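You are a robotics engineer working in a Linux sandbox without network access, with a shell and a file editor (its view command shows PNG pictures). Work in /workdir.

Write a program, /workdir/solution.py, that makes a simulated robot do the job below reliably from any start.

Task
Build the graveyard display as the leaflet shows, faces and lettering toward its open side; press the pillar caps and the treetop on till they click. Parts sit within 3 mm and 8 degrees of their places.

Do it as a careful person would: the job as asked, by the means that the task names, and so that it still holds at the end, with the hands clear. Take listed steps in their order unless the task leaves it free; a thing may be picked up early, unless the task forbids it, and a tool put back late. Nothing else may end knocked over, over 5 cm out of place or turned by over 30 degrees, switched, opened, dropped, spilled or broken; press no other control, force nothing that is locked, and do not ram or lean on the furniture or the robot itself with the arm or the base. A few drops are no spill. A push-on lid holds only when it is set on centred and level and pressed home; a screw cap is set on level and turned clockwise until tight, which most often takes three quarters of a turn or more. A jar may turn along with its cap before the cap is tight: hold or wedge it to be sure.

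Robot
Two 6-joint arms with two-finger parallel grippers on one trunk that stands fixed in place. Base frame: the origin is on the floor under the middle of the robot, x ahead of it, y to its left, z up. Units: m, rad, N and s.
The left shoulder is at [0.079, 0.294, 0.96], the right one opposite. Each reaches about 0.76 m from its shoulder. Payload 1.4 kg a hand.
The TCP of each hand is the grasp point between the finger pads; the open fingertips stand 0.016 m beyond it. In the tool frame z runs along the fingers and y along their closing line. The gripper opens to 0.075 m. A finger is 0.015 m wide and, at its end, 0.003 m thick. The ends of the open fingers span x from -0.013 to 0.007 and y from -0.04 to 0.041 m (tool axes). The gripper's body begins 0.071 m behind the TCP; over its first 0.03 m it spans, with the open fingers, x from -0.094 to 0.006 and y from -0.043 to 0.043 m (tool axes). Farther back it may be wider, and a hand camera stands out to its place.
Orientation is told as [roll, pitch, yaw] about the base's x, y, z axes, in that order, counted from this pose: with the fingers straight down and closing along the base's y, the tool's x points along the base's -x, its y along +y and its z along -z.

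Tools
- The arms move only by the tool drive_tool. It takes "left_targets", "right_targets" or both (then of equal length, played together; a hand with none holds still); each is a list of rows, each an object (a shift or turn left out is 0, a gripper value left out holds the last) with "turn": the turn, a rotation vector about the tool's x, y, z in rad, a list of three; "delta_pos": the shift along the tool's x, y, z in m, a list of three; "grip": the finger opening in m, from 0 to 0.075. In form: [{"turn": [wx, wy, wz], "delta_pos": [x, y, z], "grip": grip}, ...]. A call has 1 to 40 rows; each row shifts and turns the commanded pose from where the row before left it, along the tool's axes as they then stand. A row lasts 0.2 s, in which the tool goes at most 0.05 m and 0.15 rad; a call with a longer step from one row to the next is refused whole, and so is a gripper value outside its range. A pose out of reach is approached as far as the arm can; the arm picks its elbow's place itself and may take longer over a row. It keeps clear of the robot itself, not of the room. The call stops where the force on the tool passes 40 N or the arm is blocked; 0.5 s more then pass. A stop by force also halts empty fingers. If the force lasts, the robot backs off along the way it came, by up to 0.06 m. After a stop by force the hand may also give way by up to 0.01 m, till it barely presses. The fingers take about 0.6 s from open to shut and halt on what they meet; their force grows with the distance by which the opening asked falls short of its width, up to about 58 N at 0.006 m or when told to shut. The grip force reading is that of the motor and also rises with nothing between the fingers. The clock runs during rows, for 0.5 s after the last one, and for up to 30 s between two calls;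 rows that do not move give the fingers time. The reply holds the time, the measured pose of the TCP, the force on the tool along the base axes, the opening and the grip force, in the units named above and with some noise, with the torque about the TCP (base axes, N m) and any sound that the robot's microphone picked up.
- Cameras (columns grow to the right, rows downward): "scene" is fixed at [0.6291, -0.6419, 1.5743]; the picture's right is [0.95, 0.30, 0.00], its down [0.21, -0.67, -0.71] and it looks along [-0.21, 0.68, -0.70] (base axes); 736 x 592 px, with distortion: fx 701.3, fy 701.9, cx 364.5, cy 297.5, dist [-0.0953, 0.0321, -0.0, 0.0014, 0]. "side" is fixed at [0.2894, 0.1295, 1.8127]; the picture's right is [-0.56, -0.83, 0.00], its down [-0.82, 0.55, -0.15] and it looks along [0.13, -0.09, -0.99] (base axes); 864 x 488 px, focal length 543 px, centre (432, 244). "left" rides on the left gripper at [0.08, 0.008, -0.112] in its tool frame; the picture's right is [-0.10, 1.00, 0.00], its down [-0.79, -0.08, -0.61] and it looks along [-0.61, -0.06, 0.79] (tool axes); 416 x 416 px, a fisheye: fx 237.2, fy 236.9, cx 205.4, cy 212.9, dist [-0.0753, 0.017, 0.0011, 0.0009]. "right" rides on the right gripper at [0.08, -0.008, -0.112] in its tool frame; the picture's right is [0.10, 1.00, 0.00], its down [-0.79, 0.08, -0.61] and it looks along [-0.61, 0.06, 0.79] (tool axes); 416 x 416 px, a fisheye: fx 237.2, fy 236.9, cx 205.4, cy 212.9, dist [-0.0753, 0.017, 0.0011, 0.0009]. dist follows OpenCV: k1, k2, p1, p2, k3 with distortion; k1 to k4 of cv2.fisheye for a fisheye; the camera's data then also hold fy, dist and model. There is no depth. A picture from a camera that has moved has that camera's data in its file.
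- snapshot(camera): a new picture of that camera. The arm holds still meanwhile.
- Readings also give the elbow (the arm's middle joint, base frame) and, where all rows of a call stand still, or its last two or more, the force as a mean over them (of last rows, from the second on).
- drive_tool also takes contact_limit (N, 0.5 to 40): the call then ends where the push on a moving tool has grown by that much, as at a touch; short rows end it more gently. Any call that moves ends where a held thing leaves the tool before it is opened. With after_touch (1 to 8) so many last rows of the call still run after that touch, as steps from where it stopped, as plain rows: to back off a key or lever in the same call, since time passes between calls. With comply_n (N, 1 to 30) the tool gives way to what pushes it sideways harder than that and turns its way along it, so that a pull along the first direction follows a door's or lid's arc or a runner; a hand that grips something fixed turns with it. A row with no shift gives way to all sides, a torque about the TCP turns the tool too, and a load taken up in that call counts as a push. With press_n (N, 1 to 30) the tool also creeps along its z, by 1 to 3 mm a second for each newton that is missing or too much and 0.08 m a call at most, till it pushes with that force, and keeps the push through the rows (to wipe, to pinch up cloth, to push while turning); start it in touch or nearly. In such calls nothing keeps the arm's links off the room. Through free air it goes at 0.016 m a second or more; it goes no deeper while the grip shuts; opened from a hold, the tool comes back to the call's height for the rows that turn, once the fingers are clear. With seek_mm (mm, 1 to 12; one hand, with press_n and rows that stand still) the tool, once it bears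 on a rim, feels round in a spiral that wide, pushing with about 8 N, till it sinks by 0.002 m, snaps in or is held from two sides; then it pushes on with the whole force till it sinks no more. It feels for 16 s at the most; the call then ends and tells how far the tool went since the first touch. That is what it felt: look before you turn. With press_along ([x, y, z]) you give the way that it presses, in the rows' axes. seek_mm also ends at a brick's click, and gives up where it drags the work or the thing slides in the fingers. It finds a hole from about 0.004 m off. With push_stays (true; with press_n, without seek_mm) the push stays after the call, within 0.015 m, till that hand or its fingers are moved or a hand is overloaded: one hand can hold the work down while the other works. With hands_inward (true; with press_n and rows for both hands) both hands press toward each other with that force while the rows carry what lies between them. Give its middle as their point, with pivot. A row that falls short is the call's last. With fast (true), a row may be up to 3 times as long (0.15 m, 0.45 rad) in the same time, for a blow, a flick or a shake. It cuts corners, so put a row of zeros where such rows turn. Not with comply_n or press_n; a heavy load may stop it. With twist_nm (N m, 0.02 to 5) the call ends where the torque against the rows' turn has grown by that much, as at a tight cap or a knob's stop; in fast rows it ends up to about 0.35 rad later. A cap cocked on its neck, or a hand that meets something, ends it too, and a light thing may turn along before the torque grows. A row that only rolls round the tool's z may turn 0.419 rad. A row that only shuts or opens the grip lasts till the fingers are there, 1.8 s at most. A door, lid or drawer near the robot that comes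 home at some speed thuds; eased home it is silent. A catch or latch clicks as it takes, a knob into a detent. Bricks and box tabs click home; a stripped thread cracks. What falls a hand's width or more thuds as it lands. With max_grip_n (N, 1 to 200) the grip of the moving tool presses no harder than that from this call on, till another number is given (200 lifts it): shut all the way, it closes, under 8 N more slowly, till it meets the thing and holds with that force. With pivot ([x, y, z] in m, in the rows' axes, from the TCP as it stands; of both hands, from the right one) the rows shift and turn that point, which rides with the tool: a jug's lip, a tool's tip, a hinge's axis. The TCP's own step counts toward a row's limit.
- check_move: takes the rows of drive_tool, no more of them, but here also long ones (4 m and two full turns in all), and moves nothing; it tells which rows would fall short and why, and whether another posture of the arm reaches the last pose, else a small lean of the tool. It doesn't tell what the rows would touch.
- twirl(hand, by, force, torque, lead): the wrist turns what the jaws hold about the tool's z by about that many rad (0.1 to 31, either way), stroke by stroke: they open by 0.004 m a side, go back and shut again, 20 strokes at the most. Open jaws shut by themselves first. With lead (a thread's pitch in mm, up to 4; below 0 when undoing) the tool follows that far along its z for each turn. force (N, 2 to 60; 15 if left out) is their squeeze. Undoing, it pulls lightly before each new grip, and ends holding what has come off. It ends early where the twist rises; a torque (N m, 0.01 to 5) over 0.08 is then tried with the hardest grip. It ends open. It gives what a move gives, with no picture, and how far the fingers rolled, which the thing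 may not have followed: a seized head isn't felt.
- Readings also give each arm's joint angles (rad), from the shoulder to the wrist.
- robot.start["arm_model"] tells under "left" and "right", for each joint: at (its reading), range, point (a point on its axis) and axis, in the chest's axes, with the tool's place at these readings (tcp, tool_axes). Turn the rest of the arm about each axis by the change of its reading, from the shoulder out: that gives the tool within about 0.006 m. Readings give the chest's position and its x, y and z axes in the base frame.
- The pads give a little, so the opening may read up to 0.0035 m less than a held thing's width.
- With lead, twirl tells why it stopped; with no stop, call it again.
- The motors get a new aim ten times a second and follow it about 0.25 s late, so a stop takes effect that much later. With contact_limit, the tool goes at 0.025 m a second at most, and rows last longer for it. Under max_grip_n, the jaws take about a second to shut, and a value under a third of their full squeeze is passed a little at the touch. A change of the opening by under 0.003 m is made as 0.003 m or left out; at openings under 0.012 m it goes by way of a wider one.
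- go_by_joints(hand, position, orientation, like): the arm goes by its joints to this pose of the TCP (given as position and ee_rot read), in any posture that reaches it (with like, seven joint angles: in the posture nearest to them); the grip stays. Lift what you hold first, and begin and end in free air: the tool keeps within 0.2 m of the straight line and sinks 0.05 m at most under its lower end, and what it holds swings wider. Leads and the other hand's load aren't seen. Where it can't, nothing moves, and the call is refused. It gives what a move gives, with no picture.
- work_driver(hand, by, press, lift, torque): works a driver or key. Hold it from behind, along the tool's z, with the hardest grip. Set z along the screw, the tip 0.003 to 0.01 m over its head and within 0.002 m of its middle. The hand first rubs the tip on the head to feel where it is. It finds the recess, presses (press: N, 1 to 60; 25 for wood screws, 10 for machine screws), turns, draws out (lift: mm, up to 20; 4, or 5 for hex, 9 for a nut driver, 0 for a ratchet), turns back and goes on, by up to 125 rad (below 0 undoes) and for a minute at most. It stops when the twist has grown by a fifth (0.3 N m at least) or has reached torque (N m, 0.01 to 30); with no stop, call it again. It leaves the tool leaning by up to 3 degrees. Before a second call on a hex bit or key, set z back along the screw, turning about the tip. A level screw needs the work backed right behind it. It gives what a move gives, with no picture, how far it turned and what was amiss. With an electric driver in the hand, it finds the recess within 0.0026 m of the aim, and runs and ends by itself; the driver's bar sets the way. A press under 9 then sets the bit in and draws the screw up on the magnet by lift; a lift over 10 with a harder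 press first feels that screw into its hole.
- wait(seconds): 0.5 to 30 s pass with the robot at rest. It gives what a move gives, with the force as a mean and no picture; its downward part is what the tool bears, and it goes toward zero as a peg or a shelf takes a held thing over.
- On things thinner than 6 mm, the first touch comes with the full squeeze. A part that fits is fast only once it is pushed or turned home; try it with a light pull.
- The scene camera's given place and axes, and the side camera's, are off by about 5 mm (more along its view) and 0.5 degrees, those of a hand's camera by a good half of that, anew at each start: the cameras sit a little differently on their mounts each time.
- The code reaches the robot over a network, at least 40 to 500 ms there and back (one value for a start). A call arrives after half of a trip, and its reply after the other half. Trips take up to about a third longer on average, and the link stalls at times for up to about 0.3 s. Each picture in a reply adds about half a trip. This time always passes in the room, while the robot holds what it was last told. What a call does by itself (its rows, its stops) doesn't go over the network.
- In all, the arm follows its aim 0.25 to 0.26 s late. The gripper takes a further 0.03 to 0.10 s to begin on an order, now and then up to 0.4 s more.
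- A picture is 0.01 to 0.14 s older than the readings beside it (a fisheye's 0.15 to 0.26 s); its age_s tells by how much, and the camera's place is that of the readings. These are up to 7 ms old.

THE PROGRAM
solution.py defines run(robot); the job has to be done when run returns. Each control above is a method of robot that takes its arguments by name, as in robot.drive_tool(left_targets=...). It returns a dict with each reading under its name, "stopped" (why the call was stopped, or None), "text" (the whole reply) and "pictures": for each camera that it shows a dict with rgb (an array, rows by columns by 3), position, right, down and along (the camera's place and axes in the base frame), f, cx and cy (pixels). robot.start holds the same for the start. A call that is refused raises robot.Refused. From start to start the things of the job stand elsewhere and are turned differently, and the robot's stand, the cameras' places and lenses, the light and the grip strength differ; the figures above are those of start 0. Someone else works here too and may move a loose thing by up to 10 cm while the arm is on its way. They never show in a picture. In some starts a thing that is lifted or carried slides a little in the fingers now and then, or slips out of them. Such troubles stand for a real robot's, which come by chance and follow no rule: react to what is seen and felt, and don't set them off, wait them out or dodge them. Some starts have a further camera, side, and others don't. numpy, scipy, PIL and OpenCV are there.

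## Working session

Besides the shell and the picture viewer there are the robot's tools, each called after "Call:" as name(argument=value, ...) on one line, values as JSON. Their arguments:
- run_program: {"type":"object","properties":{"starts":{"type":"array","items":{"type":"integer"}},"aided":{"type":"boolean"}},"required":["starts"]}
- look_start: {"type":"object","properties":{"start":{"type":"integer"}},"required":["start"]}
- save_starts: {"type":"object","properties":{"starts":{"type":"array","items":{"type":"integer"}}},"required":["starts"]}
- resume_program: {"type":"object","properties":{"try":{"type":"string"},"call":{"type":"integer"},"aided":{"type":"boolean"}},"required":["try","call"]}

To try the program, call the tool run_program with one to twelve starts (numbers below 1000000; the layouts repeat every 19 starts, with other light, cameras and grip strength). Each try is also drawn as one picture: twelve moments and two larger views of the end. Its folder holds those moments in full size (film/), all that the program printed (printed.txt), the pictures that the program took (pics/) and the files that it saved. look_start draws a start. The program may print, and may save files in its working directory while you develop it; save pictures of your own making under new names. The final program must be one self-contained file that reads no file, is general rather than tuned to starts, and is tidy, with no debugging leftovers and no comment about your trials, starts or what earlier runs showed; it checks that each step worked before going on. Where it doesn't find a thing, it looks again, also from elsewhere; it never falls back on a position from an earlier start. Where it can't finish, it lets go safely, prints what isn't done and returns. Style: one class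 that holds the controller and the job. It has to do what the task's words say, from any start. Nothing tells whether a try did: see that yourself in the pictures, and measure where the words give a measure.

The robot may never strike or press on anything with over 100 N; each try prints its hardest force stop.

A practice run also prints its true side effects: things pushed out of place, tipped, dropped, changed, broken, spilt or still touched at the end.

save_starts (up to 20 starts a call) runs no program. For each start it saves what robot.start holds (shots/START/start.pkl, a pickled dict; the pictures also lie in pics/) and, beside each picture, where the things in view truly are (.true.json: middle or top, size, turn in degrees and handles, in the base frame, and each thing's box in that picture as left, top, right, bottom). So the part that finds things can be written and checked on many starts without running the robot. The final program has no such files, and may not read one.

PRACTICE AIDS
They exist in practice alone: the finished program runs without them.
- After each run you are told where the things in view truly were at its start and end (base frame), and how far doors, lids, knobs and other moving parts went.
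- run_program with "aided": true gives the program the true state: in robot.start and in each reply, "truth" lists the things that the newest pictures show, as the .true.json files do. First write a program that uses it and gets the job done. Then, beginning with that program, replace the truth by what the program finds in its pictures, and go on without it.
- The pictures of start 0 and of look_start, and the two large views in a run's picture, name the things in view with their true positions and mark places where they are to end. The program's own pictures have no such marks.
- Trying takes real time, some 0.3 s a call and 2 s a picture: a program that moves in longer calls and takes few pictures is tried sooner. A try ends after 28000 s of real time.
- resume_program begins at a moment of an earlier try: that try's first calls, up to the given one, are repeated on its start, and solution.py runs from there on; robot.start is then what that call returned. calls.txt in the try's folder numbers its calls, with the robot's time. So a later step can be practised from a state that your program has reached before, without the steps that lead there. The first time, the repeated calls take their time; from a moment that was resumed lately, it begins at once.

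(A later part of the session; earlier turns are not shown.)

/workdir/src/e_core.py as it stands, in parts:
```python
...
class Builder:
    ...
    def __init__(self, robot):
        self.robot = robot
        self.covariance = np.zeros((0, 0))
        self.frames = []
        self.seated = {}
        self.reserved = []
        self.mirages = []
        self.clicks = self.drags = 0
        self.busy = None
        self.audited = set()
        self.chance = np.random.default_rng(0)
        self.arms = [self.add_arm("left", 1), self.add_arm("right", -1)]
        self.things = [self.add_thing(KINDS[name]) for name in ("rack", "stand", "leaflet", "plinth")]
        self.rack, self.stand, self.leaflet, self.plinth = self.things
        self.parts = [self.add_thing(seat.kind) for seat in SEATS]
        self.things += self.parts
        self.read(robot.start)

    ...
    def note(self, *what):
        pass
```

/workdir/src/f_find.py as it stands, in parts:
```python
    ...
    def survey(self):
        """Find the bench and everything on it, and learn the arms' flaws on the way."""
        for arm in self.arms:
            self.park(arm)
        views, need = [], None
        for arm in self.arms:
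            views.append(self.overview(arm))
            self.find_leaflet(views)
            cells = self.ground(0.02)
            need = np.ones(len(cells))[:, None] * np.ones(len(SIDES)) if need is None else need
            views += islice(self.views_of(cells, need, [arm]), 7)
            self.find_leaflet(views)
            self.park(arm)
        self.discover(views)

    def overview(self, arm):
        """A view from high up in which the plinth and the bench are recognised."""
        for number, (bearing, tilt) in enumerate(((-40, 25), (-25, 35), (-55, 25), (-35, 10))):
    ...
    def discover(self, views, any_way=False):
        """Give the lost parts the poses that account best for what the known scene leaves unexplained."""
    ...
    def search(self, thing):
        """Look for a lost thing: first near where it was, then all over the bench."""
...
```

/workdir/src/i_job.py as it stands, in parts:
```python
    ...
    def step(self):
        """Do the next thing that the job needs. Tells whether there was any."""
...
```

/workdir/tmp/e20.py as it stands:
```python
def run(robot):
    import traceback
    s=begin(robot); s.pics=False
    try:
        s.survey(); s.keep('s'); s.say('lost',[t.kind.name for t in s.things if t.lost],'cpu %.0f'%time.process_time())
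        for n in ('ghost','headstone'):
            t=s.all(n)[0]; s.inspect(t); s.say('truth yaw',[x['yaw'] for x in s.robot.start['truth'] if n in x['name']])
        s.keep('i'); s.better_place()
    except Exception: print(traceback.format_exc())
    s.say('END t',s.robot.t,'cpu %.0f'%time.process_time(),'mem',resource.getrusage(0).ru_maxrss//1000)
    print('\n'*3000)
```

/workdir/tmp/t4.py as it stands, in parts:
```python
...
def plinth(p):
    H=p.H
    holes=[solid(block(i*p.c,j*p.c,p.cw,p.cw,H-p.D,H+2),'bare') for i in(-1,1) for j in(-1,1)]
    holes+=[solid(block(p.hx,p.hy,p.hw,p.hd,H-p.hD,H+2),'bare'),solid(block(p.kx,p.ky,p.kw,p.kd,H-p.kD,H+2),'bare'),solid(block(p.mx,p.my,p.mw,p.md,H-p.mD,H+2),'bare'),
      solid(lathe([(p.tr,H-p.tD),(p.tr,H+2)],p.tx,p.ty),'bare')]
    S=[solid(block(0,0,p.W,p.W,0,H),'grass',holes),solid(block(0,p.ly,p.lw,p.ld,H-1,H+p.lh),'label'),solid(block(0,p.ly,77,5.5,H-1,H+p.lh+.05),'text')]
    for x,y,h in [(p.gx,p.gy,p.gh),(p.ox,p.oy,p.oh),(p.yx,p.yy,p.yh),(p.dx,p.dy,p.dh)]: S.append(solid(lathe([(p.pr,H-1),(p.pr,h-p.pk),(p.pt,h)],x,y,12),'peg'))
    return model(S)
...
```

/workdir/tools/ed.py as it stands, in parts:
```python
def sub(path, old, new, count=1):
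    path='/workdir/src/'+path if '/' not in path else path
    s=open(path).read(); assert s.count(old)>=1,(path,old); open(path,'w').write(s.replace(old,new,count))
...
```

```bash
cd /workdir && cat src/g_plan.py
```

```text
    # ------------------------------------------------------------ planning

    def obstacles(self, without=()):
        """All that an arm must keep clear of, but for the table's top and the other arm."""
        out = [make_obstacle(BEAM, np.eye(4), 0.02)]
        if not self.rack.lost:
            out.append(make_obstacle(FURNITURE, self.where(self.rack), 0.005))
        return out + [make_obstacle(thing.kind.bulk, self.where(thing), 0.005 if thing.kind.name == "leaflet" else 0.0)
                      for thing in self.things if thing not in without and not thing.lost]

    def other(self, arm):
        return self.arms[arm is self.arms[0]]

    def arm_obstacle(self, arm):
        middles, radii = self.arm_balls(arm, self.posture(arm)[None], arm.gap, False)
        corners = middles[:, 0].T[:, None] + radii[:, None, None] * np.vstack([np.eye(3), -np.eye(3)])
        return make_obstacle(model([solid(corners.reshape(-1, 3) / MM, "hand")]), np.eye(4), 0.03)

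    @staticmethod
    def posture(arm):
        return arm.angles + flaw_table(arm.side, arm.angles, arm.way) @ arm.flaws

    @staticmethod
    def arm_balls(arm, postures, gap, fine, load=None):
        frames = arm.root.place @ arm_frames(arm.side, postures)
        groups = LINK_BALLS + [(6, hand_balls([arm.side], gap, fine))]
        if load is not None:
            groups.append((6, np.c_[load, np.zeros(len(load))]))
        return (np.concatenate([carried(frames[:, link], balls) for link, balls in groups], 2),
                np.concatenate([balls[:, 3] for _, balls in groups]).astype(np.float32))

    def room_for(self, arm, postures, gap, obstacles, fine=True, load=None, horizon=0.012):
        """The room that the arm has in each posture. The fingertips may come closer to the table than to things."""
        middles, radii = self.arm_balls(arm, postures, gap, fine, load)
        over_table = (middles[2] - radii - TABLE + np.where(radii > 0, 0, 4 * MM * fine)).min(1)
        from_root = (np.hypot(*(middles[:2, :, 13:] - arm.root.place[:2, 3, None, None])) - radii[13:] - 0.085).min(1)
        return np.min([over_table, from_root, clearance(middles, radii, obstacles, horizon)], 0)

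    @staticmethod
    def strain(arm, tools):
        """Postures for tool poses, and a cost that grows without bound toward the ends of the arm's range."""
        postures, spare = solve_arm(arm.side, inverse(arm.root.place) @ tools)
        margin = np.minimum(postures - JOINT_LOW - np.maximum(arm.flaws[6:12], 0),
                            JOINT_HIGH - postures + np.minimum(arm.flaws[6:12], 0)).min(-1)
        with np.errstate(divide="ignore"):
            cost = 0.05 / np.maximum(margin - 0.03, 0) + 0.08 / np.sqrt(np.maximum(spare - 0.5 * MM, 0))
        return postures, cost

    def make_station(self, grasps, place, care=1.0, extra=0.0, source=False, seat=None):
        """A pose at which a thing is taken up or put down, with hopeful costs of all grasps of both arms there."""
        tools = place @ grasps.tools
        slant = np.abs((place @ grasps.held)[..., 2, 1])
        hopeful = (slant < (0.5 if source else 0.3)) & (tools[..., 2, 2] < -0.15) & (source | ~grasps.leaning)
        tools = tools[hopeful]
        lowest = np.min([tools[:, 2] @ point - radius for point, radius in (
            ((0.0885, 0, -0.123, 1), 0.02), ((-0.097, 0, -0.065, 1), 0.008), ((0, 0, 0.015, 1), 0))], 0)
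        shared = ((grasps.costs + extra + 12 * slant)[hopeful] + care * 2.5 * (1 + tools[:, 2, 2])
                  + np.where(lowest < TABLE, np.inf, 0))
        if seat and seat.kind.name == "cap" and not source:
            overhang = np.linalg.norm(tools[:, :2] @ (-0.044, 0, -0.24, 1) - place[:2, 3], axis=1)
            shared += np.where(overhang < 0.08, (overhang / 0.06) ** 4, np.inf)
        costs = np.full((2,) + hopeful.shape, np.inf, np.float32)
        for row, arm in zip(costs, self.arms):
            row[hopeful] = shared + care * self.strain(arm, tools)[1]
        return Record(place=place, costs=costs, checked=np.isinf(costs), best=costs.min(2), settles=None, seat=seat,
                      rise=max(STAND_OFF, seat.depth + HOVER) if seat else STAND_OFF)

    def source_station(self, thing, grasps):
        """The station at which a thing is now. After failures chance has a say in the grasp."""
        seat = next((seat for seat in SEATS if seat.kind is thing.kind and self.occupant(seat) is thing), None)
        whims = self.chance.exponential(0.6 * thing.failures, (len(grasps.costs), 1))
        station = self.make_station(grasps, self.where(thing), 0.5, whims, True, seat)
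        for index, arm in enumerate(self.arms):
            if arm.held is thing:
                station.costs[:], station.checked[:] = np.inf, True
                station.costs[(index, *arm.grasp)] = 0
                station.best = station.costs.min(2)
        return station

    def check_station(self, station, grasps, index, beyond, obstacles):
        """Replace the most promising hopeful costs of one arm at a station by true ones."""
        arm = self.arms[index]
        promise = np.where(station.checked[index], np.inf, station.costs[index] + beyond[:, None]).ravel()
        chosen = np.argsort(promise)[:40]
        families, variants = np.unravel_index(chosen[np.isfinite(promise[chosen])], grasps.costs.shape)
        for opening in np.unique(grasps.openings[families, variants]):
            at = tuple(k[grasps.openings[families, variants] == opening] for k in (families, variants))
            tools = station.place @ grasps.tools[at]
            ways = [tools] + [way for k in (0.4, 1) for way in (tools @ pose(-Z * k * STAND_OFF), pose(Z * k * station.rise) @ tools)]
            postures, strain = self.strain(arm, np.array(ways))
            room = self.room_for(arm, postures.reshape(-1, 6), opening, obstacles).reshape(len(ways), -1).min(0)
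            with np.errstate(divide="ignore"):
                station.costs[index][at] += 3 * MM / np.maximum(room - 0.7 * MM, 0) - 0.26 + 0.2 * (strain.max(0) - strain[0])
            station.checked[index][at] = True
        station.best = station.costs.min(2)

    def free_spots(self, thing, obstacles):
        """Roomy spots on the table: one near each arm and one between them."""
        grid = np.stack(np.meshgrid(np.arange(-0.08, 0.48, 0.01), np.arange(-0.205, 0.05, 0.01), [0.008]), -1)
        points = apply(self.where(self.rack), grid.reshape(-1, 3))
        room = clearance(points.T[..., None], np.zeros(1), obstacles + self.reserved, 0.07) - thing.shape.radius
        spots = []
        for wish in ((0.42, 0.2), (0.42, -0.2), (0.38, 0.0)):
            score = np.where(room > 0.008, room - 0.2 * np.linalg.norm(points[:, :2] - wish, axis=1), -np.inf)
            for spot in spots:
                score[np.linalg.norm(points[:, :2] - spot, axis=1) < 0.05] = -np.inf
            if np.isfinite(score.max()):
                spots.append(points[score.argmax(), :2])
        return spots

    def stopovers(self, thing, grasps, obstacles):
        """Stations where the thing can be set down and taken anew: on the table or, for a fence, in the rack."""
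        kind, stations = thing.kind, []
        if kind.name == "fence":
            return [self.make_station(grasps, self.seat_pose(slot), seat=slot) for slot in SLOTS
                    if slot.kind is kind and not self.occupant(slot)]
        now, held = self.where(thing)[2, :3], thing.parent in self.arms
        ups = [Z] + (kind.rests[1:] if held or now[2] < -0.5 else [now] if now[2] < 0.9 else [])
        for x, y in self.free_spots(thing, obstacles):
            for up in ups:
                for yaw in np.arange(0, 360 / kind.turns if up is Z else 360, 30) * DEG:
                    place = resting(thing.shape, rot_z(yaw) @ turn(least_turn(up, Z)), x, y)
                    stations.append(self.make_station(grasps, place, 0.5, 0.0 if up is Z else 0.5))
                if up is Z and now[2] < 0.5 and kind.rights:
                    upright = stations[-1]
                    for yaw in np.arange(0, 360, 30) * DEG:
                        for lean in np.array([X, Y][:1 if kind.turns == ROUND else 2]) * kind.rights * DEG:
                            stations.append(self.make_station(grasps, resting(thing.shape, rot_z(yaw) @ turn(lean), x, y), 0.5, 1.0))
                            stations[-1].settles = upright
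        return stations

    def plan(self, things, goals=None, seat=None):
        """The first move of the cheapest way to bring one of the things to a goal pose or else to any free spot."""
        moves = []
        for indirect in (False, True):
            for thing in things:
                grasps, obstacles = grasp_table(thing.kind), self.obstacles([thing])
                stops = self.stopovers(thing, grasps, obstacles) if indirect or goals is None else []
                ends = stops if goals is None else [self.make_station(grasps, goal, seat=seat) for goal in goals]
                move = ends and self.cheapest(grasps, self.source_station(thing, grasps), stops * indirect, ends, obstacles)
                if move:
                    move.thing = thing
                    moves.append(move)
            if goals is None or min((move.cost for move in moves), default=np.inf) < 7:
                break
        if not moves:
            raise RuntimeError(f"no way to move the {things[0].kind.name}")
        return min(moves, key=lambda move: move.cost)

    def cheapest(self, grasps, source, stops, ends, obstacles):
        for _ in range(60):
            layers = [(ends, np.zeros(len(ends)))]
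            onward = [np.min([end.best for end in ends], 0)]
            for _ in range(3 if stops else 0):
                layers.append((stops, np.array([((stop.settles or stop).best + onward[-1]).min() + 2 for stop in stops])))
                onward.append(np.min([stop.best + value for stop, value in zip(*layers[-1])], 0))
            totals = [(source.best + cost).min() for cost in onward]
            if not np.isfinite(min(totals)):
                return None
            station, moves, sure = source, [], True
            for level in range(int(np.argmin(totals)), -1, -1):
                index, family = np.unravel_index((station.best + onward[level]).argmin(), station.best.shape)
                stations, values = layers[level]
                target = stations[np.argmin([other.best[index, family] for other in stations] + values)]
                taking, putting = (s.costs[index, family].argmin() for s in (station, target))
                move = make_move(self.arms[index], grasps, family, taking)
                move.cost, move.lift, move.seat, move.goal = min(totals), station.rise, target.seat, target.place
                move.tool = target.place @ grasps.tools[family, putting]
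                moves.append(move)
                for one, variant, beyond in ((station, taking, onward[level]), (target, putting, station.best)):
                    if not one.checked[index, family, variant]:
                        sure = False
                        self.check_station(one, grasps, index, beyond[index], obstacles)
                station = target.settles or target
            if sure:
                return moves[0]
        return None

    def route(self, arm, goal, gap):
        """Postures that lead to the goal posture clear of everything, or None."""
        obstacles, start = self.obstacles([arm.held]) + [self.arm_obstacle(self.other(arm))], self.posture(arm)
        load = apply(arm.held.place, arm.held.kind.points) if arm.held else None
        weights = np.array([0.5, 0.5, 0.4, 0.25, 0.2, 0.08])

        def room(postures):
            return self.room_for(arm, postures, gap, obstacles, False, load, 0.03)

        share, lift, fold = self.chance.random((3, 90, 1))
        share = np.clip(2 * share - 0.5, 0, 1)
        nodes = (start + share * (goal - start) + lift ** 2 * [0, -0.9, 0, 0, 0, 0]
                 + (1.3 * fold - 0.3) * lift * [0, -0.4, 0.9, -0.6, 0, 0])
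        nodes[60:] += self.chance.normal(size=(30, 6)) * [0.2, 0.1, 0.1, 0.3, 0.3, 0.4]
        nodes = np.clip(nodes, JOINT_LOW + 0.12, JOINT_HIGH - 0.12)
        nodes = np.vstack([start, goal, nodes[room(nodes) > 0.02]])
        at_ends = room(nodes[:2])
        lengths = np.linalg.norm((nodes[:, None] - nodes) * weights, axis=-1)
        costs, checked = lengths + 0.04, set()
        for _ in range(150):
            total, before = shortest_path(costs, indices=1, return_predecessors=True)
            if total[0] > 100:
                return None
            path = [0]
            while path[-1] != 1:
                path.append(before[path[-1]])
            legs = [leg for leg in zip(path, path[1:]) if leg not in checked]
            if not legs:
                return nodes[path]
            for a, b in legs:
                postures = np.linspace(nodes[a], nodes[b], int(lengths[a, b] / 0.012) + 2)
                from_ends = np.linalg.norm((postures[:, None] - nodes[:2]) * weights, axis=-1)
                wanted = np.minimum(0.028, (at_ends + 0.35 * from_ends).min(1))
                lack = np.max(wanted - room(postures))
                costs[a, b] = costs[b, a] = costs[a, b] + (1000 if lack > max(0.3 * at_ends.min(), 0.002) + 0.003 else 15 * max(lack, 0))
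                checked |= {(a, b), (b, a)}
        return None
```

```bash
cd /workdir && cat src/h_handle.py
```

```text
    # ------------------------------------------------------------ handling

    def travel(self, arm, tool, gap=None, rest=0):
        """Bring the tool to a pose by a clear route, setting the fingers on the way."""
        goal = solve_arm(arm.side, inverse(arm.root.place) @ tool)[0]
        postures = self.route(arm, goal, arm.gap if gap is None else gap)
        if postures is None:
            raise RuntimeError("no clear route")
        path, before = [], arm.angles
        for posture in postures[1:]:
            q = posture - arm.flaws[6:12]
            q = posture - flaw_table(arm.side, q, np.sign(q - before)) @ arm.flaws
            rows = int(np.max(np.abs(q - before) / [0.05, 0.06, 0.07, 0.1, 0.1, 0.1])) + 2
            path += [before + (q - before) * (0.5 - 0.5 * np.cos(np.pi * k / rows)) for k in range(1, rows + 1)]
            before = q
        arm.parked = False
        self.follow(arm, path, rest, **({} if gap is None else {"grip": gap}))
        if norm(self.where(arm)[:3, 3] - tool[:3, 3]) > 0.012:
            raise RuntimeError("the arm did not get through")

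    def park(self, arm):
        if not arm.parked:
            self.travel(arm, pose((0.28, 0.45 * arm.side, 0.98), hand_turn(0, 15 * DEG)))
            arm.parked = True

    def retreat(self, arm):
        """Draw the hand up out of whatever stands on the table."""
        if not arm.held and self.where(arm)[2, 3] < TABLE + 0.08:
            self.glide(arm, self.where(arm) @ pose(-Z * 0.025), 3)
        rise = TABLE + 0.11 + 0.03 * bool(arm.held) - self.where(arm)[2, 3]
        tools = np.array([shifted(self.where(arm), Z * share * rise) for share in (1, 0.75, 0.5, 0.25)])
        fitting = np.isfinite(self.strain(arm, tools)[1])
        if rise > 0.005 and fitting.any():
            self.glide(arm, tools[fitting.argmax()], 5)

    def check_room(self, arm, tool, gap, without):
        """Make sure that the arm can take this pose as things are known to stand now."""
        postures, strain = self.strain(arm, tool[None])
        if not np.isfinite(strain[0]) or self.room_for(arm, postures, gap, self.obstacles(without))[0] < -0.5 * MM:
            raise RuntimeError("there is no room for the hand")

    def reach(self, thing, move):
        """Bring the fingers to a thing, after a last look at it."""
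        arm = move.arm
        self.park(self.other(arm))
        self.travel(arm, self.where(thing) @ move.grasp @ pose(-Z * STAND_OFF), move.opening, 3)
        view = self.snapshot(arm)
        if thing is self.plinth or thing.parent is self.plinth:
            self.need_plinth(view)
        if thing is not self.plinth:
            self.loosen(thing, (0.5, 0.5, 0, 0, 0, 1))
            self.find_again(view, thing, (6, 6, 2, 3, 3, 10))
        self.notice_gaps(view)
        tool = self.where(thing) @ move.grasp
        self.check_room(arm, tool, move.opening, [thing] + [self.seated.get("trunk")] * (move.opening == 0))
        for allowed in (2 * MM, 2 * MM, 3.5 * MM):
            self.glide(arm, tool @ pose(-Z * 0.55 * STAND_OFF), 2)
            self.glide(arm, tool, 6, 1, free=False)
            self.note("landed", difference(self.where(arm), tool), arm)
            if norm(self.where(arm)[:3, 3] - tool[:3, 3]) < allowed:
                return
        self.retreat(arm)
        raise RuntimeError(f"the fingers do not get to the {thing.kind.name}")

    def pinch(self, thing, move):
        arm = move.arm
        self.reach(thing, move)
        self.set_grip(arm, 0, max_grip_n=5 if move.leaning else 200)
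        self.note("grip", arm, move)
        if not -4.5 * MM < arm.gap - move.width < (12 if move.leaning else 4) * MM:
            self.release(arm, move.opening)
            self.loosen(thing, (3, 3, 0, 0, 0, 5))
            raise RuntimeError(f"the fingers did not get the {thing.kind.name}")

    def take(self, thing, move):
        """Pinch a thing as the move says and lift it. A slanting pinch stays light until the thing is out of its slot."""
        arm = move.arm
        self.pinch(thing, move)
        across = self.where(thing)[:3, 1]
        lift = move.lift * (Z - 0.6 * move.leaning * across * (across @ self.where(arm)[:3, 2]))
        self.unseat(thing)
        self.attach(thing, arm)
        held = thing.place @ move.held
        middle = apply(held, move.spot)
        thing.place = shifted(turned_about(thing.place, middle, least_turn(held[:3, 1], Y)), -Y * middle[1])
        settled = thing.slot.start + np.array([1, 3, 5])
        self.covariance[settled] = self.covariance[:, settled] = 0
        arm.held, arm.pinch, arm.grasp = thing, middle * [1, 0, 1], move.choice
        self.loosen(thing, (1.5, 0.25, 2.5, 0.7, 4, 0.7) if move.leaning else (0.3, 0.25, 0.3, 0.7, 1, 0.7), arm.pinch)
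        self.glide(arm, shifted(self.where(arm), lift), 8 if move.leaning else 5, 3)
        if move.leaning:
            self.note("leaned", arm.gap * 1e3, self.where(thing)[2, 3] * 1e3)
            self.send(arm, [arm.command] * 3, grip=0, max_grip_n=200)
        self.track_held(self.snapshot(arm))

    def release(self, arm, gap):
        """Let go and draw the hand back along its fingers."""
        if arm.held:
            self.attach(arm.held, None)
            arm.held = None
        if gap:
            self.set_grip(arm, gap)
        self.glide(arm, self.where(arm) @ pose(-Z * STAND_OFF), 4, 3)

    def track_held(self, view):
        """Find how the held thing lies in the fingers now."""
        arm, thing = view.arm, view.arm.held
        self.loosen(thing, (0.15, 0.03, 0.15, 0.1, 0.3, 0.1), arm.pinch)
        if arm.gap < 1.2 * MM:
            self.attach(thing, None)
            self.lose(thing)
            arm.held = None
            raise RuntimeError(f"the {thing.kind.name} is not in the fingers")
        for slack in ((1, 0.1, 3, 0.5, 4, 0.5), (4, 0.5, 5, 3, 20, 3)):
            if self.track(view, thing, slack, arm.pinch):
                return
        raise RuntimeError(f"the {thing.kind.name} is not held as it should be")

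    def put_down(self, thing, move):
        """Set the held thing on the table."""
        arm = move.arm
        goal = move.tool @ inverse(move.held)
        self.travel(arm, shifted(goal, Z * 0.03) @ inverse(thing.place), rest=3)
        view = self.snapshot(arm)
        self.loosen(thing, (0.15, 0.03, 0.15, 0.1, 0.3, 0.1), arm.pinch)
        self.track(view, thing, (1, 0.1, 3, 0.5, 4, 0.5), arm.pinch)
        self.glide(arm, shifted(goal, -Z * 0.5 * MM) @ inverse(thing.place), 6, 1, free=False)
        self.release(arm, move.width + OPENING)
        if lean_of(thing.place) < (thing.kind.rights + 8) * DEG:
            middle = apply(thing.place, thing.shape.middle)
            upright = turn(least_turn(thing.place[:3, 2], Z)) @ thing.place[:3, :3]
            self.reset(thing, None, resting(thing.shape, upright, *middle[:2]), (2, 2, 0.1, 0.1, 0.1, 3))
        else:
            self.loosen(thing, (1.5, 1.5, 1, 3, 3, 4))
        self.find_again(self.snapshot(arm), thing, (6, 6, 1, 5, 5, 10))

    def seat_pose(self, seat):
        """Where a seat truly is, given how the parts that carry it stand."""
        place = self.where(getattr(self, seat.base)) @ seat.place
        tops = [apply(self.where(self.seated[name]), (0, 0, 0.06)) for name in seat.on if name in self.seated]
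        if tops and len(tops) == len(seat.on):
            place[:2, 3] = np.mean(tops, 0)[:2]
        if len(tops) == 2:
            place[:3, :3] = rot_z(np.arctan2(*(tops[1] - tops[0])[1::-1]))
        return place

    def need_plinth(self, view):
        """Track the plinth in a view that must show it. If it has been moved, all plans are void."""
        before = self.where(self.plinth)
        if not self.watch_plinth(view) and self.plinth.lost or norm(self.where(self.plinth)[:3, 3] - before[:3, 3]) > 0.012:
            raise RuntimeError("the plinth is not where it was")

    def sight_seat(self, arm, seat):
        view = self.snapshot(arm)
        self.track_held(view)
        if seat.base == "plinth":
            self.need_plinth(view)
        else:
            self.track(view, getattr(self, seat.base), np.zeros(6))
        for name in seat.on:
            self.loosen(self.seated[name], (0.1, 0.1, 0, 0.15, 0.15, 0.3))
            self.find_again(view, self.seated[name], (0.3, 0.3, 0.3, 2, 2, 2))

    def likely_gap(self, thing, seat, misses):
        """The shift from the seat that is most likely to fit, given the tool poses that did not."""
        base = getattr(self, seat.base)
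        slope = both(self.where(base)[:3, :3]) @ self.relate(base, thing)[1]
        spread = (slope @ self.covariance @ slope.T)[:2, :2]
        grid = np.stack(np.meshgrid(*[np.arange(-24, 25) * 0.25 * MM] * 2), -1)
        belief = 0
        for share, wider in ((0.7, spread + np.eye(2) * (0.35 * MM) ** 2), (0.3, 6 * spread + np.eye(2) * (0.8 * MM) ** 2)):
            belief += share / np.sqrt(np.linalg.det(wider)) * np.exp(-0.5 * np.sum(grid @ np.linalg.inv(wider) * grid, -1))
        middle = self.seat_pose(seat)[:2, 3]
        for miss in misses:
            tried = (self.where(base) @ miss @ thing.place)[:2, 3] - middle
            belief *= 1 - 0.6 * np.exp(-0.5 * np.sum((grid - tried) ** 2, -1) / (0.55 * MM) ** 2)
        return np.r_[grid.reshape(-1, 2)[blurred(belief, 2.5).argmax()], 0]

    def insert(self, thing, seat, move):
        """Lower the held thing into its seat. Where it meets the rim, lift it and try again."""
        arm, base = move.arm, getattr(self, seat.base)
        spin = pose(rotation=self.seat_pose(seat)[:3, :3].T @ (move.tool @ inverse(move.held))[:3, :3])

        def tool(height, aside=np.zeros(3)):
            return shifted(self.seat_pose(seat) @ spin, aside + Z * height) @ inverse(thing.place)

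        def offset():
            return self.where(thing)[:3, 3] - self.seat_pose(seat)[:3, 3]

        def lower(height, rows):
            self.glide(arm, shifted(self.where(arm), Z * (height - offset()[2])), rows, 1, free=False)

        rim = seat.depth
        self.travel(arm, tool(rim + HOVER), rest=3)
        self.sight_seat(arm, seat)
        self.check_room(arm, tool(0), move.width, [thing])
        trim, gain, misses = np.zeros(3), 0.8, []
        for attempt in range(18):
            looking = attempt % 6 == 0
            height = rim + (7 if looking else 0.5) * MM
            aside = self.likely_gap(thing, seat, misses)
            self.land(arm, tool(height, aside - trim), self.seat_pose(seat)[:3, 3] + Z * height, Z * 12 * MM, 3 if looking else 1)
            error = (offset() - aside - Z * height) * [1, 1, looking]
            self.note("hover", offset(), aside, seat, arm)
            trim, gain = trim + gain * error, max(0.3, gain / (1 + gain))
            if looking:
                self.sight_seat(arm, seat)
            elif norm(error) < 1.8 * MM:
                misses.append(self.relate(base, arm)[0])
                lower(max(rim - 7 * MM, -2 * MM), 4)
                misses.append(self.relate(base, arm)[0])
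                self.note("try", offset(), aside, seat, arm)
                if seat.kind.name == "cap":
                    thing.fast = offset()[2] < rim - 1.5 * MM and self.click(arm, thing.place[:3, 3], self.where(thing)[:3, 3])
                    if thing.fast:
                        return
                elif offset()[2] < rim - 3 * MM:
                    lower(-4 * MM, 3 + int(offset()[2] / 0.008))
                    self.note("down", offset(), aside, seat, arm)
                    if offset()[2] < 3 * MM or seat.clicks:
                        return
                    lower(rim + 3 * MM, 3)
                elif len(misses) <= 2:
                    touching = self.relate(base, thing)[0]
                    touching[2, 3] += rim - 0.7 * MM - offset()[2]
                    self.fuse([sighting(base, thing, touching, np.diag([0, 0, (0.7 * MM) ** -2, 0, 0, 0]))])
        self.glide(arm, tool(rim + HOVER), 3)
        raise RuntimeError(f"the {thing.kind.name} does not go in")

    def click(self, arm, tip, over, hardest=34):
        """Press down ever harder with a point of the tool, keeping it over a point. Tells whether something clicked."""
        start = shifted(self.where(arm), (over - apply(self.where(arm), tip)) * [1, 1, 0])
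        point, trim, heard = apply(start, tip), np.zeros(3), self.clicks
        for force in range(6, hardest + 1, 4):
            drift = apply(self.where(arm), tip) - point
            trim -= 0.6 * drift * [1, 1, 0]
            reply = self.press(arm, self.readings_for(arm, shifted(start, trim + drift * Z), arm.way), -Z * force, point)
            self.note("press", force, (apply(self.where(arm), tip) - point) / MM, arm.force, reply["stopped"], self.clicks - heard)
            if self.clicks > heard or reply["stopped"]:
                break
        self.press(arm, arm.angles, np.zeros(3), point)
        return self.clicks > heard

    def place(self, thing, seat, move):
        """Put the held thing into a seat, let go and see how it stands."""
        arm, base = move.arm, getattr(self, seat.base)
        self.insert(thing, seat, move)
        self.release(arm, move.width + OPENING)
        loose = seat.clicks and not thing.fast
        place = inverse(self.where(base)) @ pose(self.seat_pose(seat)[:3, 3] + Z * 3 * MM * loose, rot_z(yaw_of(thing.place)))
        self.reset(thing, base, place, (0.7, 0.7, 2, 2, 2, 3) if loose else (0.3, 0.3, 0.3, 1, 1, 2))
        view = self.snapshot(arm)
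        self.watch_plinth(view)
        if thing.fast:
            self.track(view, thing, (1, 1, 1, 2, 2, 2))
        else:
            self.find_again(view, thing, (3, 3, 5, 6, 6, 6))
        self.note("placed", thing, seat, self.sits(thing, seat))
        if not self.sits(thing, seat):
            raise RuntimeError(f"the {thing.kind.name} does not sit well")

    def sits(self, thing, seat):
        """Whether a part is in its seat; one that is yet to be pressed on may still stand higher."""
        place, goal = self.where(thing), self.seat_pose(seat)
        step = (place[:3, 3] - goal[:3, 3]) / MM
        spin = 0 if thing.kind.name == "treetop" else wrap(yaw_of(place) - yaw_of(goal), 2 * np.pi / thing.kind.turns)
        if seat.clicks:
            return thing.fast or norm(step[:2]) < 3 and step[2] < 7
        return (thing.faced and norm(step[:2]) < 2.5 and abs(step[2]) < 2 and lean_of(place) < 6 * DEG
                and (thing.kind.turns == ROUND or abs(spin) < 4.5 * DEG))

    def carry(self, things, goals=None, seat=None):
        """Make the next move toward bringing one of the things to a goal pose, or out of the way."""
        move = self.plan(things, goals, seat)
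        thing = self.busy = move.thing
        self.note("plan", thing, seat.name if seat else "aside " + thing.kind.name, move)
        if not move.arm.held:
            self.take(thing, move)
        if move.seat:
            self.place(thing, move.seat, move)
        else:
            self.put_down(thing, move)

    def press_treetop(self, seat):
        """Press the treetop on with the shut fingers in its fork, holding the trunk upright."""
        tree = self.busy = self.seated[seat.name]
        options, obstacles = [], self.obstacles([tree, self.seated["trunk"]])
        for arm in self.arms:
            tools = self.where(tree) @ FORK_PRESSES
            postures, strain = self.strain(arm, np.array([tools, tools @ pose(-Z * STAND_OFF)]))
            costs = strain.max(0) + np.where(self.room_for(arm, postures[0], 0, obstacles) > 2 * MM, 0, np.inf)
            costs += 0.4 * (np.arange(len(tools)) > 1) + self.chance.exponential(0.3 * tree.failures, len(tools))
            options += [Record(arm=arm, grasp=grasp, opening=0, cost=cost) for grasp, cost in zip(FORK_PRESSES, costs)]
        move = min(options, key=lambda move: move.cost)
        if not np.isfinite(move.cost):
            raise RuntimeError("the treetop is out of reach")
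        self.note("fork", move.arm.name, move.cost)
        self.reach(tree, move)
        home = pose((self.where(self.plinth) @ seat.place)[:3, 3], rot_z(yaw_of(self.where(tree))))
        tree.fast |= self.click(move.arm, FINGERTIPS, apply(home, FORK), 10 if tree.fast else 34)
        self.release(move.arm, 0)
        self.reset(tree, self.plinth, inverse(self.where(self.plinth)) @ home, (1.5, 1.5, 0.5 if tree.fast else 2.5, 2, 2, 3))
        view = self.snapshot(move.arm)
        self.watch_plinth(view)
        if not self.track(view, tree, (6, 6, 2, 6, 6, 8)) and not tree.fast:
            self.lose(tree)
        self.note("placed", tree, seat, tree.fast)
        if not self.done(seat):
            raise RuntimeError("the treetop is not on yet")
```

```bash
cd /workdir && cat src/i_job.py
```

```text
    # ------------------------------------------------------------ moving the plinth within reach

    def hardship(self, places):
        """For poses of the plinth: how hard the arms would find it to fill the open seats."""
        roots = np.array([arm.root.place[:2, 3] for arm in self.arms])
        fetching = (np.maximum(np.linalg.norm(roots - self.where(self.rack)[:2, 3], axis=1) - 0.56, 0) / 0.05) ** 2
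        total = np.zeros(len(places))
        for seat in SEATS:
            if self.done(seat):
                continue
            if seat.kind.name == "fence":
                strains = [self.strain(arm, (places @ seat.place)[:, None] @ FENCE_HOLDS)[1].min(1) for arm in self.arms]
                total += np.minimum(np.min(strains + (fetching - fetching.min())[:, None], 0), 30)
            else:
                distances = np.linalg.norm((places @ seat.place)[:, None, :2, 3] - roots, axis=-1).min(1)
                total += (np.maximum(distances - (0.5 if seat.clicks else 0.54), 0) / (0.04 if seat.clicks else 0.06)) ** 2
        return total

    def better_place(self):
        """A shift of the plinth that is worth making and the parts in its way, or None."""
        here, bench = self.where(self.plinth), self.where(self.rack)
        now = self.hardship(here[None])[0]
        if now < (12 if self.drags else 5):
            return None
        grid = np.stack(np.meshgrid(np.arange(-0.03, 0.42, 0.01), np.arange(-0.175, 0.02, 0.01), [0]), -1).reshape(-1, 3)
        shifts = (apply(bench, grid) - here[:3, 3]) * [1, 1, 0]
        places = np.array([shifted(here, shift) for shift in shifts])
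        corners = (inverse(bench) @ places) @ np.array([(x * MM, y * MM, 0, 1) for x, y in CORNERS.values()]).T
        costs = self.hardship(places) + 6 * np.linalg.norm(shifts, axis=1) + (np.maximum(-0.225 - corners[:, 1].min(1), 0) / 0.015) ** 4
        shifts, costs = shifts[costs < now], costs[costs < now]
        ways = np.linspace(0, 1, 7)[:, None, None, None] * (shifts @ here[:3, :3])[:, None, :2]
        blockers = []
        for thing in self.things:
            points = thinned(apply(inverse(here) @ self.where(thing), thing.kind.points)[:, :2], 0.012)
            if thing is self.leaflet:
                points = apply(inverse(here) @ self.where(thing), np.linspace((-0.21, 0, 0), (0.21, 0, 0), 30))[:, :2]
            if thing.lost or thing is self.plinth or thing.parent is self.plinth:
                continue
            room = np.abs(points - ways).max(-1).min(-1) - 0.084
            if thing in self.parts and thing.parent is None:
                blocking = (room.min(0) < np.minimum(0.012, room[0] - 0.002)) | (room[-1] < 0.012)
                blockers.append((thing, blocking))
                costs = costs + 0.7 * blocking
            else:
                costs = costs + np.where(room.min(0) < np.minimum(0.008, room[0] - 0.001), np.inf, 0)
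        if not len(costs) or costs.min() > now - 2:
            return None
        best = costs.argmin()
        self.note("drag", shifts[best] * 1e3, now, costs[best], [thing.kind.name for thing, blocking in blockers if blocking[best]])
        return shifts[best], [thing for thing, blocking in blockers if blocking[best]]

    def drag(self, shift):
        """Slide the plinth, holding it by two free pegs or by a part that stands in a square pocket."""
        self.busy, options = self.plinth, []
        riders = [thing for thing in self.things if thing is self.plinth or thing.parent is self.plinth]
        carriers = {name for seat in SEATS if seat.name in self.seated for name in seat.on}
        for handle in [self.plinth] + [thing for name, thing in self.seated.items() if name not in carriers
                                       and thing.kind.name in ("mound", "headstone", "pillar")]:
            grasps = grasp_table(handle.kind)
            station = self.source_station(handle, grasps)
            station.costs += self.make_station(grasps, shifted(station.place, shift)).costs
            station.checked = np.isinf(station.costs)
            for index, arm in enumerate(self.arms):
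                self.check_station(station, grasps, index, np.zeros(len(grasps.costs)), self.obstacles([handle]))
                costs = np.where(station.checked[index], station.costs[index], np.inf)
                for choice in zip(*np.unravel_index(np.argsort(costs, None)[:5], costs.shape)):
                    move = make_move(arm, grasps, *choice)
                    move.thing, move.cost = handle, costs[choice]
                    postures = self.strain(arm, (shifted(station.place, shift) @ move.grasp)[None])[0]
                    if np.isfinite(move.cost) and self.room_for(arm, postures, move.opening, self.obstacles(riders))[0] > 2 * MM:
                        options.append(move)
        if not options:
            raise RuntimeError("the plinth cannot be brought within reach")
        move = min(options, key=lambda move: move.cost)
        self.note("handle", move.thing.kind.name, move.arm.name, move.cost, move.width * 1e3)
        self.pinch(move.thing, move)
        arm, start = move.arm, self.where(move.arm)
        self.glide(arm, shifted(start, shift), 4 + int(norm(shift) / 0.008), 1, free=False)
        place = self.where(arm) @ inverse(start) @ self.where(self.plinth)
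        self.reset(self.plinth, None, pose((*place[:2, 3], TABLE), rot_z(yaw_of(place))), (2, 2, 0, 0, 0, 2))
        self.release(arm, move.opening)
        self.drags += 1
        self.need_plinth(self.snapshot(arm))

    # ------------------------------------------------------------ the job

    def done(self, seat):
        thing = self.seated.get(seat.name)
        if thing and seat.name == "treetop":
            return thing.fast and norm((thing.place[:3, 3] - seat.place[:3, 3])[:2]) < 2.5 * MM
        return bool(thing)

    def take_stock(self):
        """Count the parts as seated that sit in their seats."""
        for seat in SEATS:
            thing = self.occupant(seat)
            if (seat.name not in self.seated and thing and self.sits(thing, seat) and all(name in self.seated for name in seat.on)
                    and (thing.fast or seat.kind.name != "cap")):
                self.attach(thing, self.plinth)
                self.seated[seat.name] = thing

    def audit(self):
        """Look at the display from several sides and count out the parts that do not sit as they should."""
        seats = [seat for seat in SEATS if seat.name in self.seated]
        middles = np.array([apply(self.where(self.seated[seat.name]), seat.kind.shape.middle) for seat in seats])
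        votes = Counter()
        for view in islice(self.views_of(middles + Z * 0.012, np.ones((len(seats), len(SIDES))), self.arms, 0.18), 4):
            for seat in seats:
                thing = self.seated.get(seat.name)
                if thing:
                    expect(view, self.scene(view, self.parts))
                    whole = self.in_sight(view, thing)
                    expect(view, self.scene(view, [thing]))
                    if self.in_sight(view, thing) > max(150, 0.6 * whole):
                        self.loosen(thing, (0.3, 0.3, 0.3, 0.7, 0.7, 2))
                        votes[seat.name] += 1 if self.track(view, thing, (2, 2, 3, 4, 4, 10)) else -1
        carriers = {name for seat in seats for name in seat.on}
        for seat in seats:
            thing = self.seated.get(seat.name)
            if thing:
                self.note("placed", thing, seat, self.sits(thing, seat), votes[seat.name])
            if thing and not thing.fast and seat.name not in carriers:
                if votes[seat.name] < 0:
                    self.lose(thing)
                elif not self.sits(thing, seat):
                    self.unseat(thing)

    def fill(self, seat):
        """Make the next move toward filling a seat."""
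        things = [arm.held for arm in self.arms if arm.held] or [
            thing for thing in self.parts if thing.kind is seat.kind and not thing.lost and thing not in self.seated.values()]
        if not things:
            raise RuntimeError(f"no {seat.kind.name} is to be found")
        if not things[0].faced and things[0].parent not in self.arms:
            self.busy = things[0]
            self.inspect(things[0])
        if things[0].faced:
            spins = FACE_SPINS[::3] if seat.name == "treetop" else FACE_SPINS[:1]
            self.carry(things, self.seat_pose(seat) @ spins, seat)
        else:
            spots = self.free_spots(things[0], self.obstacles(things))
            self.carry(things, [pose((x, y, TABLE), rot_z(yaw * DEG)) for x, y in spots for yaw in (-110, -90, -70)])

    def step(self):
        """Do the next thing that the job needs. Tells whether there was any."""
        self.busy, self.reserved = None, []
        held = [arm.held for arm in self.arms if arm.held]
        if self.plinth.lost:
            self.search(self.plinth)
            return True
        self.take_stock()
        seat = next((seat for seat in SEATS if not self.done(seat)), None)
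        stage = "whole" if seat is None else "inside" if seat.kind.name == "pillar" else None
        lost = [thing for thing in self.parts if thing.lost and thing.searches < (4 if seat and thing.kind is seat.kind else 2)]
        strays = [thing for thing in self.parts if not thing.lost and thing not in self.seated.values() and not held
                  and np.all(np.abs(apply(self.relate(self.plinth, thing)[0], thing.shape.middle)[:2]) < 0.09)]
        better = seat and self.better_place()
        if better:
            swept = [apply(shifted(self.where(self.plinth), k * better[0]), self.plinth.shape.solids[0].corners) for k in (0, 1)]
            self.reserved = [make_obstacle(model([solid(np.vstack(swept) / MM, "grass")]), np.eye(4), 0.012)]
        if held and (better or seat is None or held[0].kind is not seat.kind or held[0].failures % 2 == 0):
            self.carry(held)
        elif lost and not held:
            self.search(min(lost, key=lambda thing: thing.searches))
        elif stage and stage not in self.audited and not held:
            self.audit()
            if all(self.done(other) for other in SEATS[:SEATS.index(seat) if seat else None]):
                self.audited.add(stage)
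        elif seat is None:
            return False
        elif any(thing.kind is not seat.kind for thing in strays):
            self.carry([thing for thing in strays if thing.kind is not seat.kind][:1])
        elif better and better[1]:
            self.carry(better[1])
        elif better:
            self.drag(better[0])
        elif seat.name in self.seated:
            self.press_treetop(seat)
        else:
            self.fill(seat)
        return True

    def build(self):
        """Work until the display stands, or until too much has gone wrong."""
        troubles = 0
        self.survey()
        for _ in range(140):
            self.note("keep", "")
            try:
                if not self.step():
                    break
            except (RuntimeError, self.robot.Refused) as trouble:
                self.note("trouble", str(trouble))
                troubles += 1
                if self.busy:
                    self.busy.failures += 1
                for arm in self.arms:
                    self.retreat(arm)
                if troubles > 24:
                    break
        self.finish()

    def finish(self):
        """Let go, draw both hands clear and say what is not done."""
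        for arm in self.arms:
            if arm.held:
                lowest = apply(self.where(arm.held), arm.held.shape.corners)[:, 2].min()
                self.glide(arm, shifted(self.where(arm), Z * (TABLE - lowest)), 12, free=False, contact_limit=8)
                self.release(arm, arm.gap + OPENING)
            self.retreat(arm)
        for arm in self.arms:
            self.park(arm)
        undone = [seat.name for seat in SEATS if not self.done(seat)]
        print("Not done: " + ", ".join(undone) + "." if undone else "The graveyard display is built.")
```

```bash
cd /workdir && cp -r src tmp/src_0300 && PYTHONPATH=tools python - <<'E'
from ed import *
sub('i_job.py','''        troubles = 0
        self.survey()
        for _ in range(140):
            self.note("keep", "")
            try:
                if not self.step():
                    break
            except (RuntimeError, self.robot.Refused) as trouble:
                self.note("trouble", str(trouble))
                troubles += 1
''','''        troubles = 0
        for _ in range(140):
            self.note("keep", "")
            try:
                if not self.step():
                    break
            except (RuntimeError, self.robot.Refused) as trouble:
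                self.note("trouble", str(trouble))
                troubles += 1
''')
sub('i_job.py','''        if self.plinth.lost:
            self.search(self.plinth)
            return True
''','''        if not self.surveyed:
            self.survey()
            return True
        if self.plinth.lost:
            self.search(self.plinth)
            return True
''')
sub('e_core.py','''        self.busy = None
''','''        self.busy = None
        self.surveyed = False
''')
sub('f_find.py','''        self.discover(views)

    def overview''','''        self.discover(views)
        self.surveyed = True

    def overview''')
E
cat tools/ed.py; cat tools/brief.py; cat tools/mont.py; cat tools/last.py; tools/mk.sh tmp/e20.py
```

```text
def sub(path, old, new, count=1):
    path='/workdir/src/'+path if '/' not in path else path
    s=open(path).read(); assert s.count(old)>=1,(path,old); open(path,'w').write(s.replace(old,new,count))
def between(path,a,b,new):
    path='/workdir/src/'+path if '/' not in path else path
    s=open(path).read(); i=s.index(a); j=s.index(b,i+1) if b else len(s); open(path,'w').write(s[:i]+new+s[j:])
import sys,re
for d in sys.argv[1:]:
    n=0; print('==',d)
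    for l in open(f'/workdir/runs/{d}/printed.txt'):
        l=re.sub(' +',' ',l.rstrip()); w=l.split()
        if len(w)<2: continue
        if w[1]=='try': n+=1
        elif w[1]=='PLAN': n=0; print(l[:110])
        elif w[1]=='down': print('  ',n,'tries',re.sub('aside.*F','F',l))
        elif w[1] in('FAILED','!','truth'): print('  ',n,l[:140])
import sys; sys.path.insert(0,'/workdir/tools')
from tile import tile; import cv2,glob,os
d=sys.argv[1]; fs=[f for p in sys.argv[2:] for f in sorted(glob.glob(f'/workdir/runs/{d}/{p}*.png'))]
ims=[cv2.imread(f) for f in fs]; W,H=(660,240) if len(fs)>4 else (1300,330)
ims=[cv2.resize(i,None,fx=min(W/i.shape[1],H/i.shape[0]),fy=min(W/i.shape[1],H/i.shape[0]),interpolation=cv2.INTER_AREA) for i in ims]
cv2.imwrite('/workdir/tmp/a.png',tile(ims,2 if len(fs)>4 else 1,[os.path.basename(f)[:-4] for f in fs]))
import cv2,glob,sys,os
sys.path.insert(0,'/workdir/tools'); from tile import tile
d=sorted(os.listdir('/workdir/runs'))[-1] if len(sys.argv)<3 else sys.argv[2]; n=int(sys.argv[1])
fs=sorted(glob.glob(f'/workdir/runs/{d}/pics/*.png'))[-n:]
ims=[cv2.resize(cv2.imread(f)[::-1,::-1][130:330,110:310],None,fx=1.7,fy=1.7,interpolation=cv2.INTER_CUBIC) for f in fs]
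cv2.imwrite('/workdir/tmp/a.png',tile([(255*(i/255.)**.65).astype('uint8') for i in ims],4))
```

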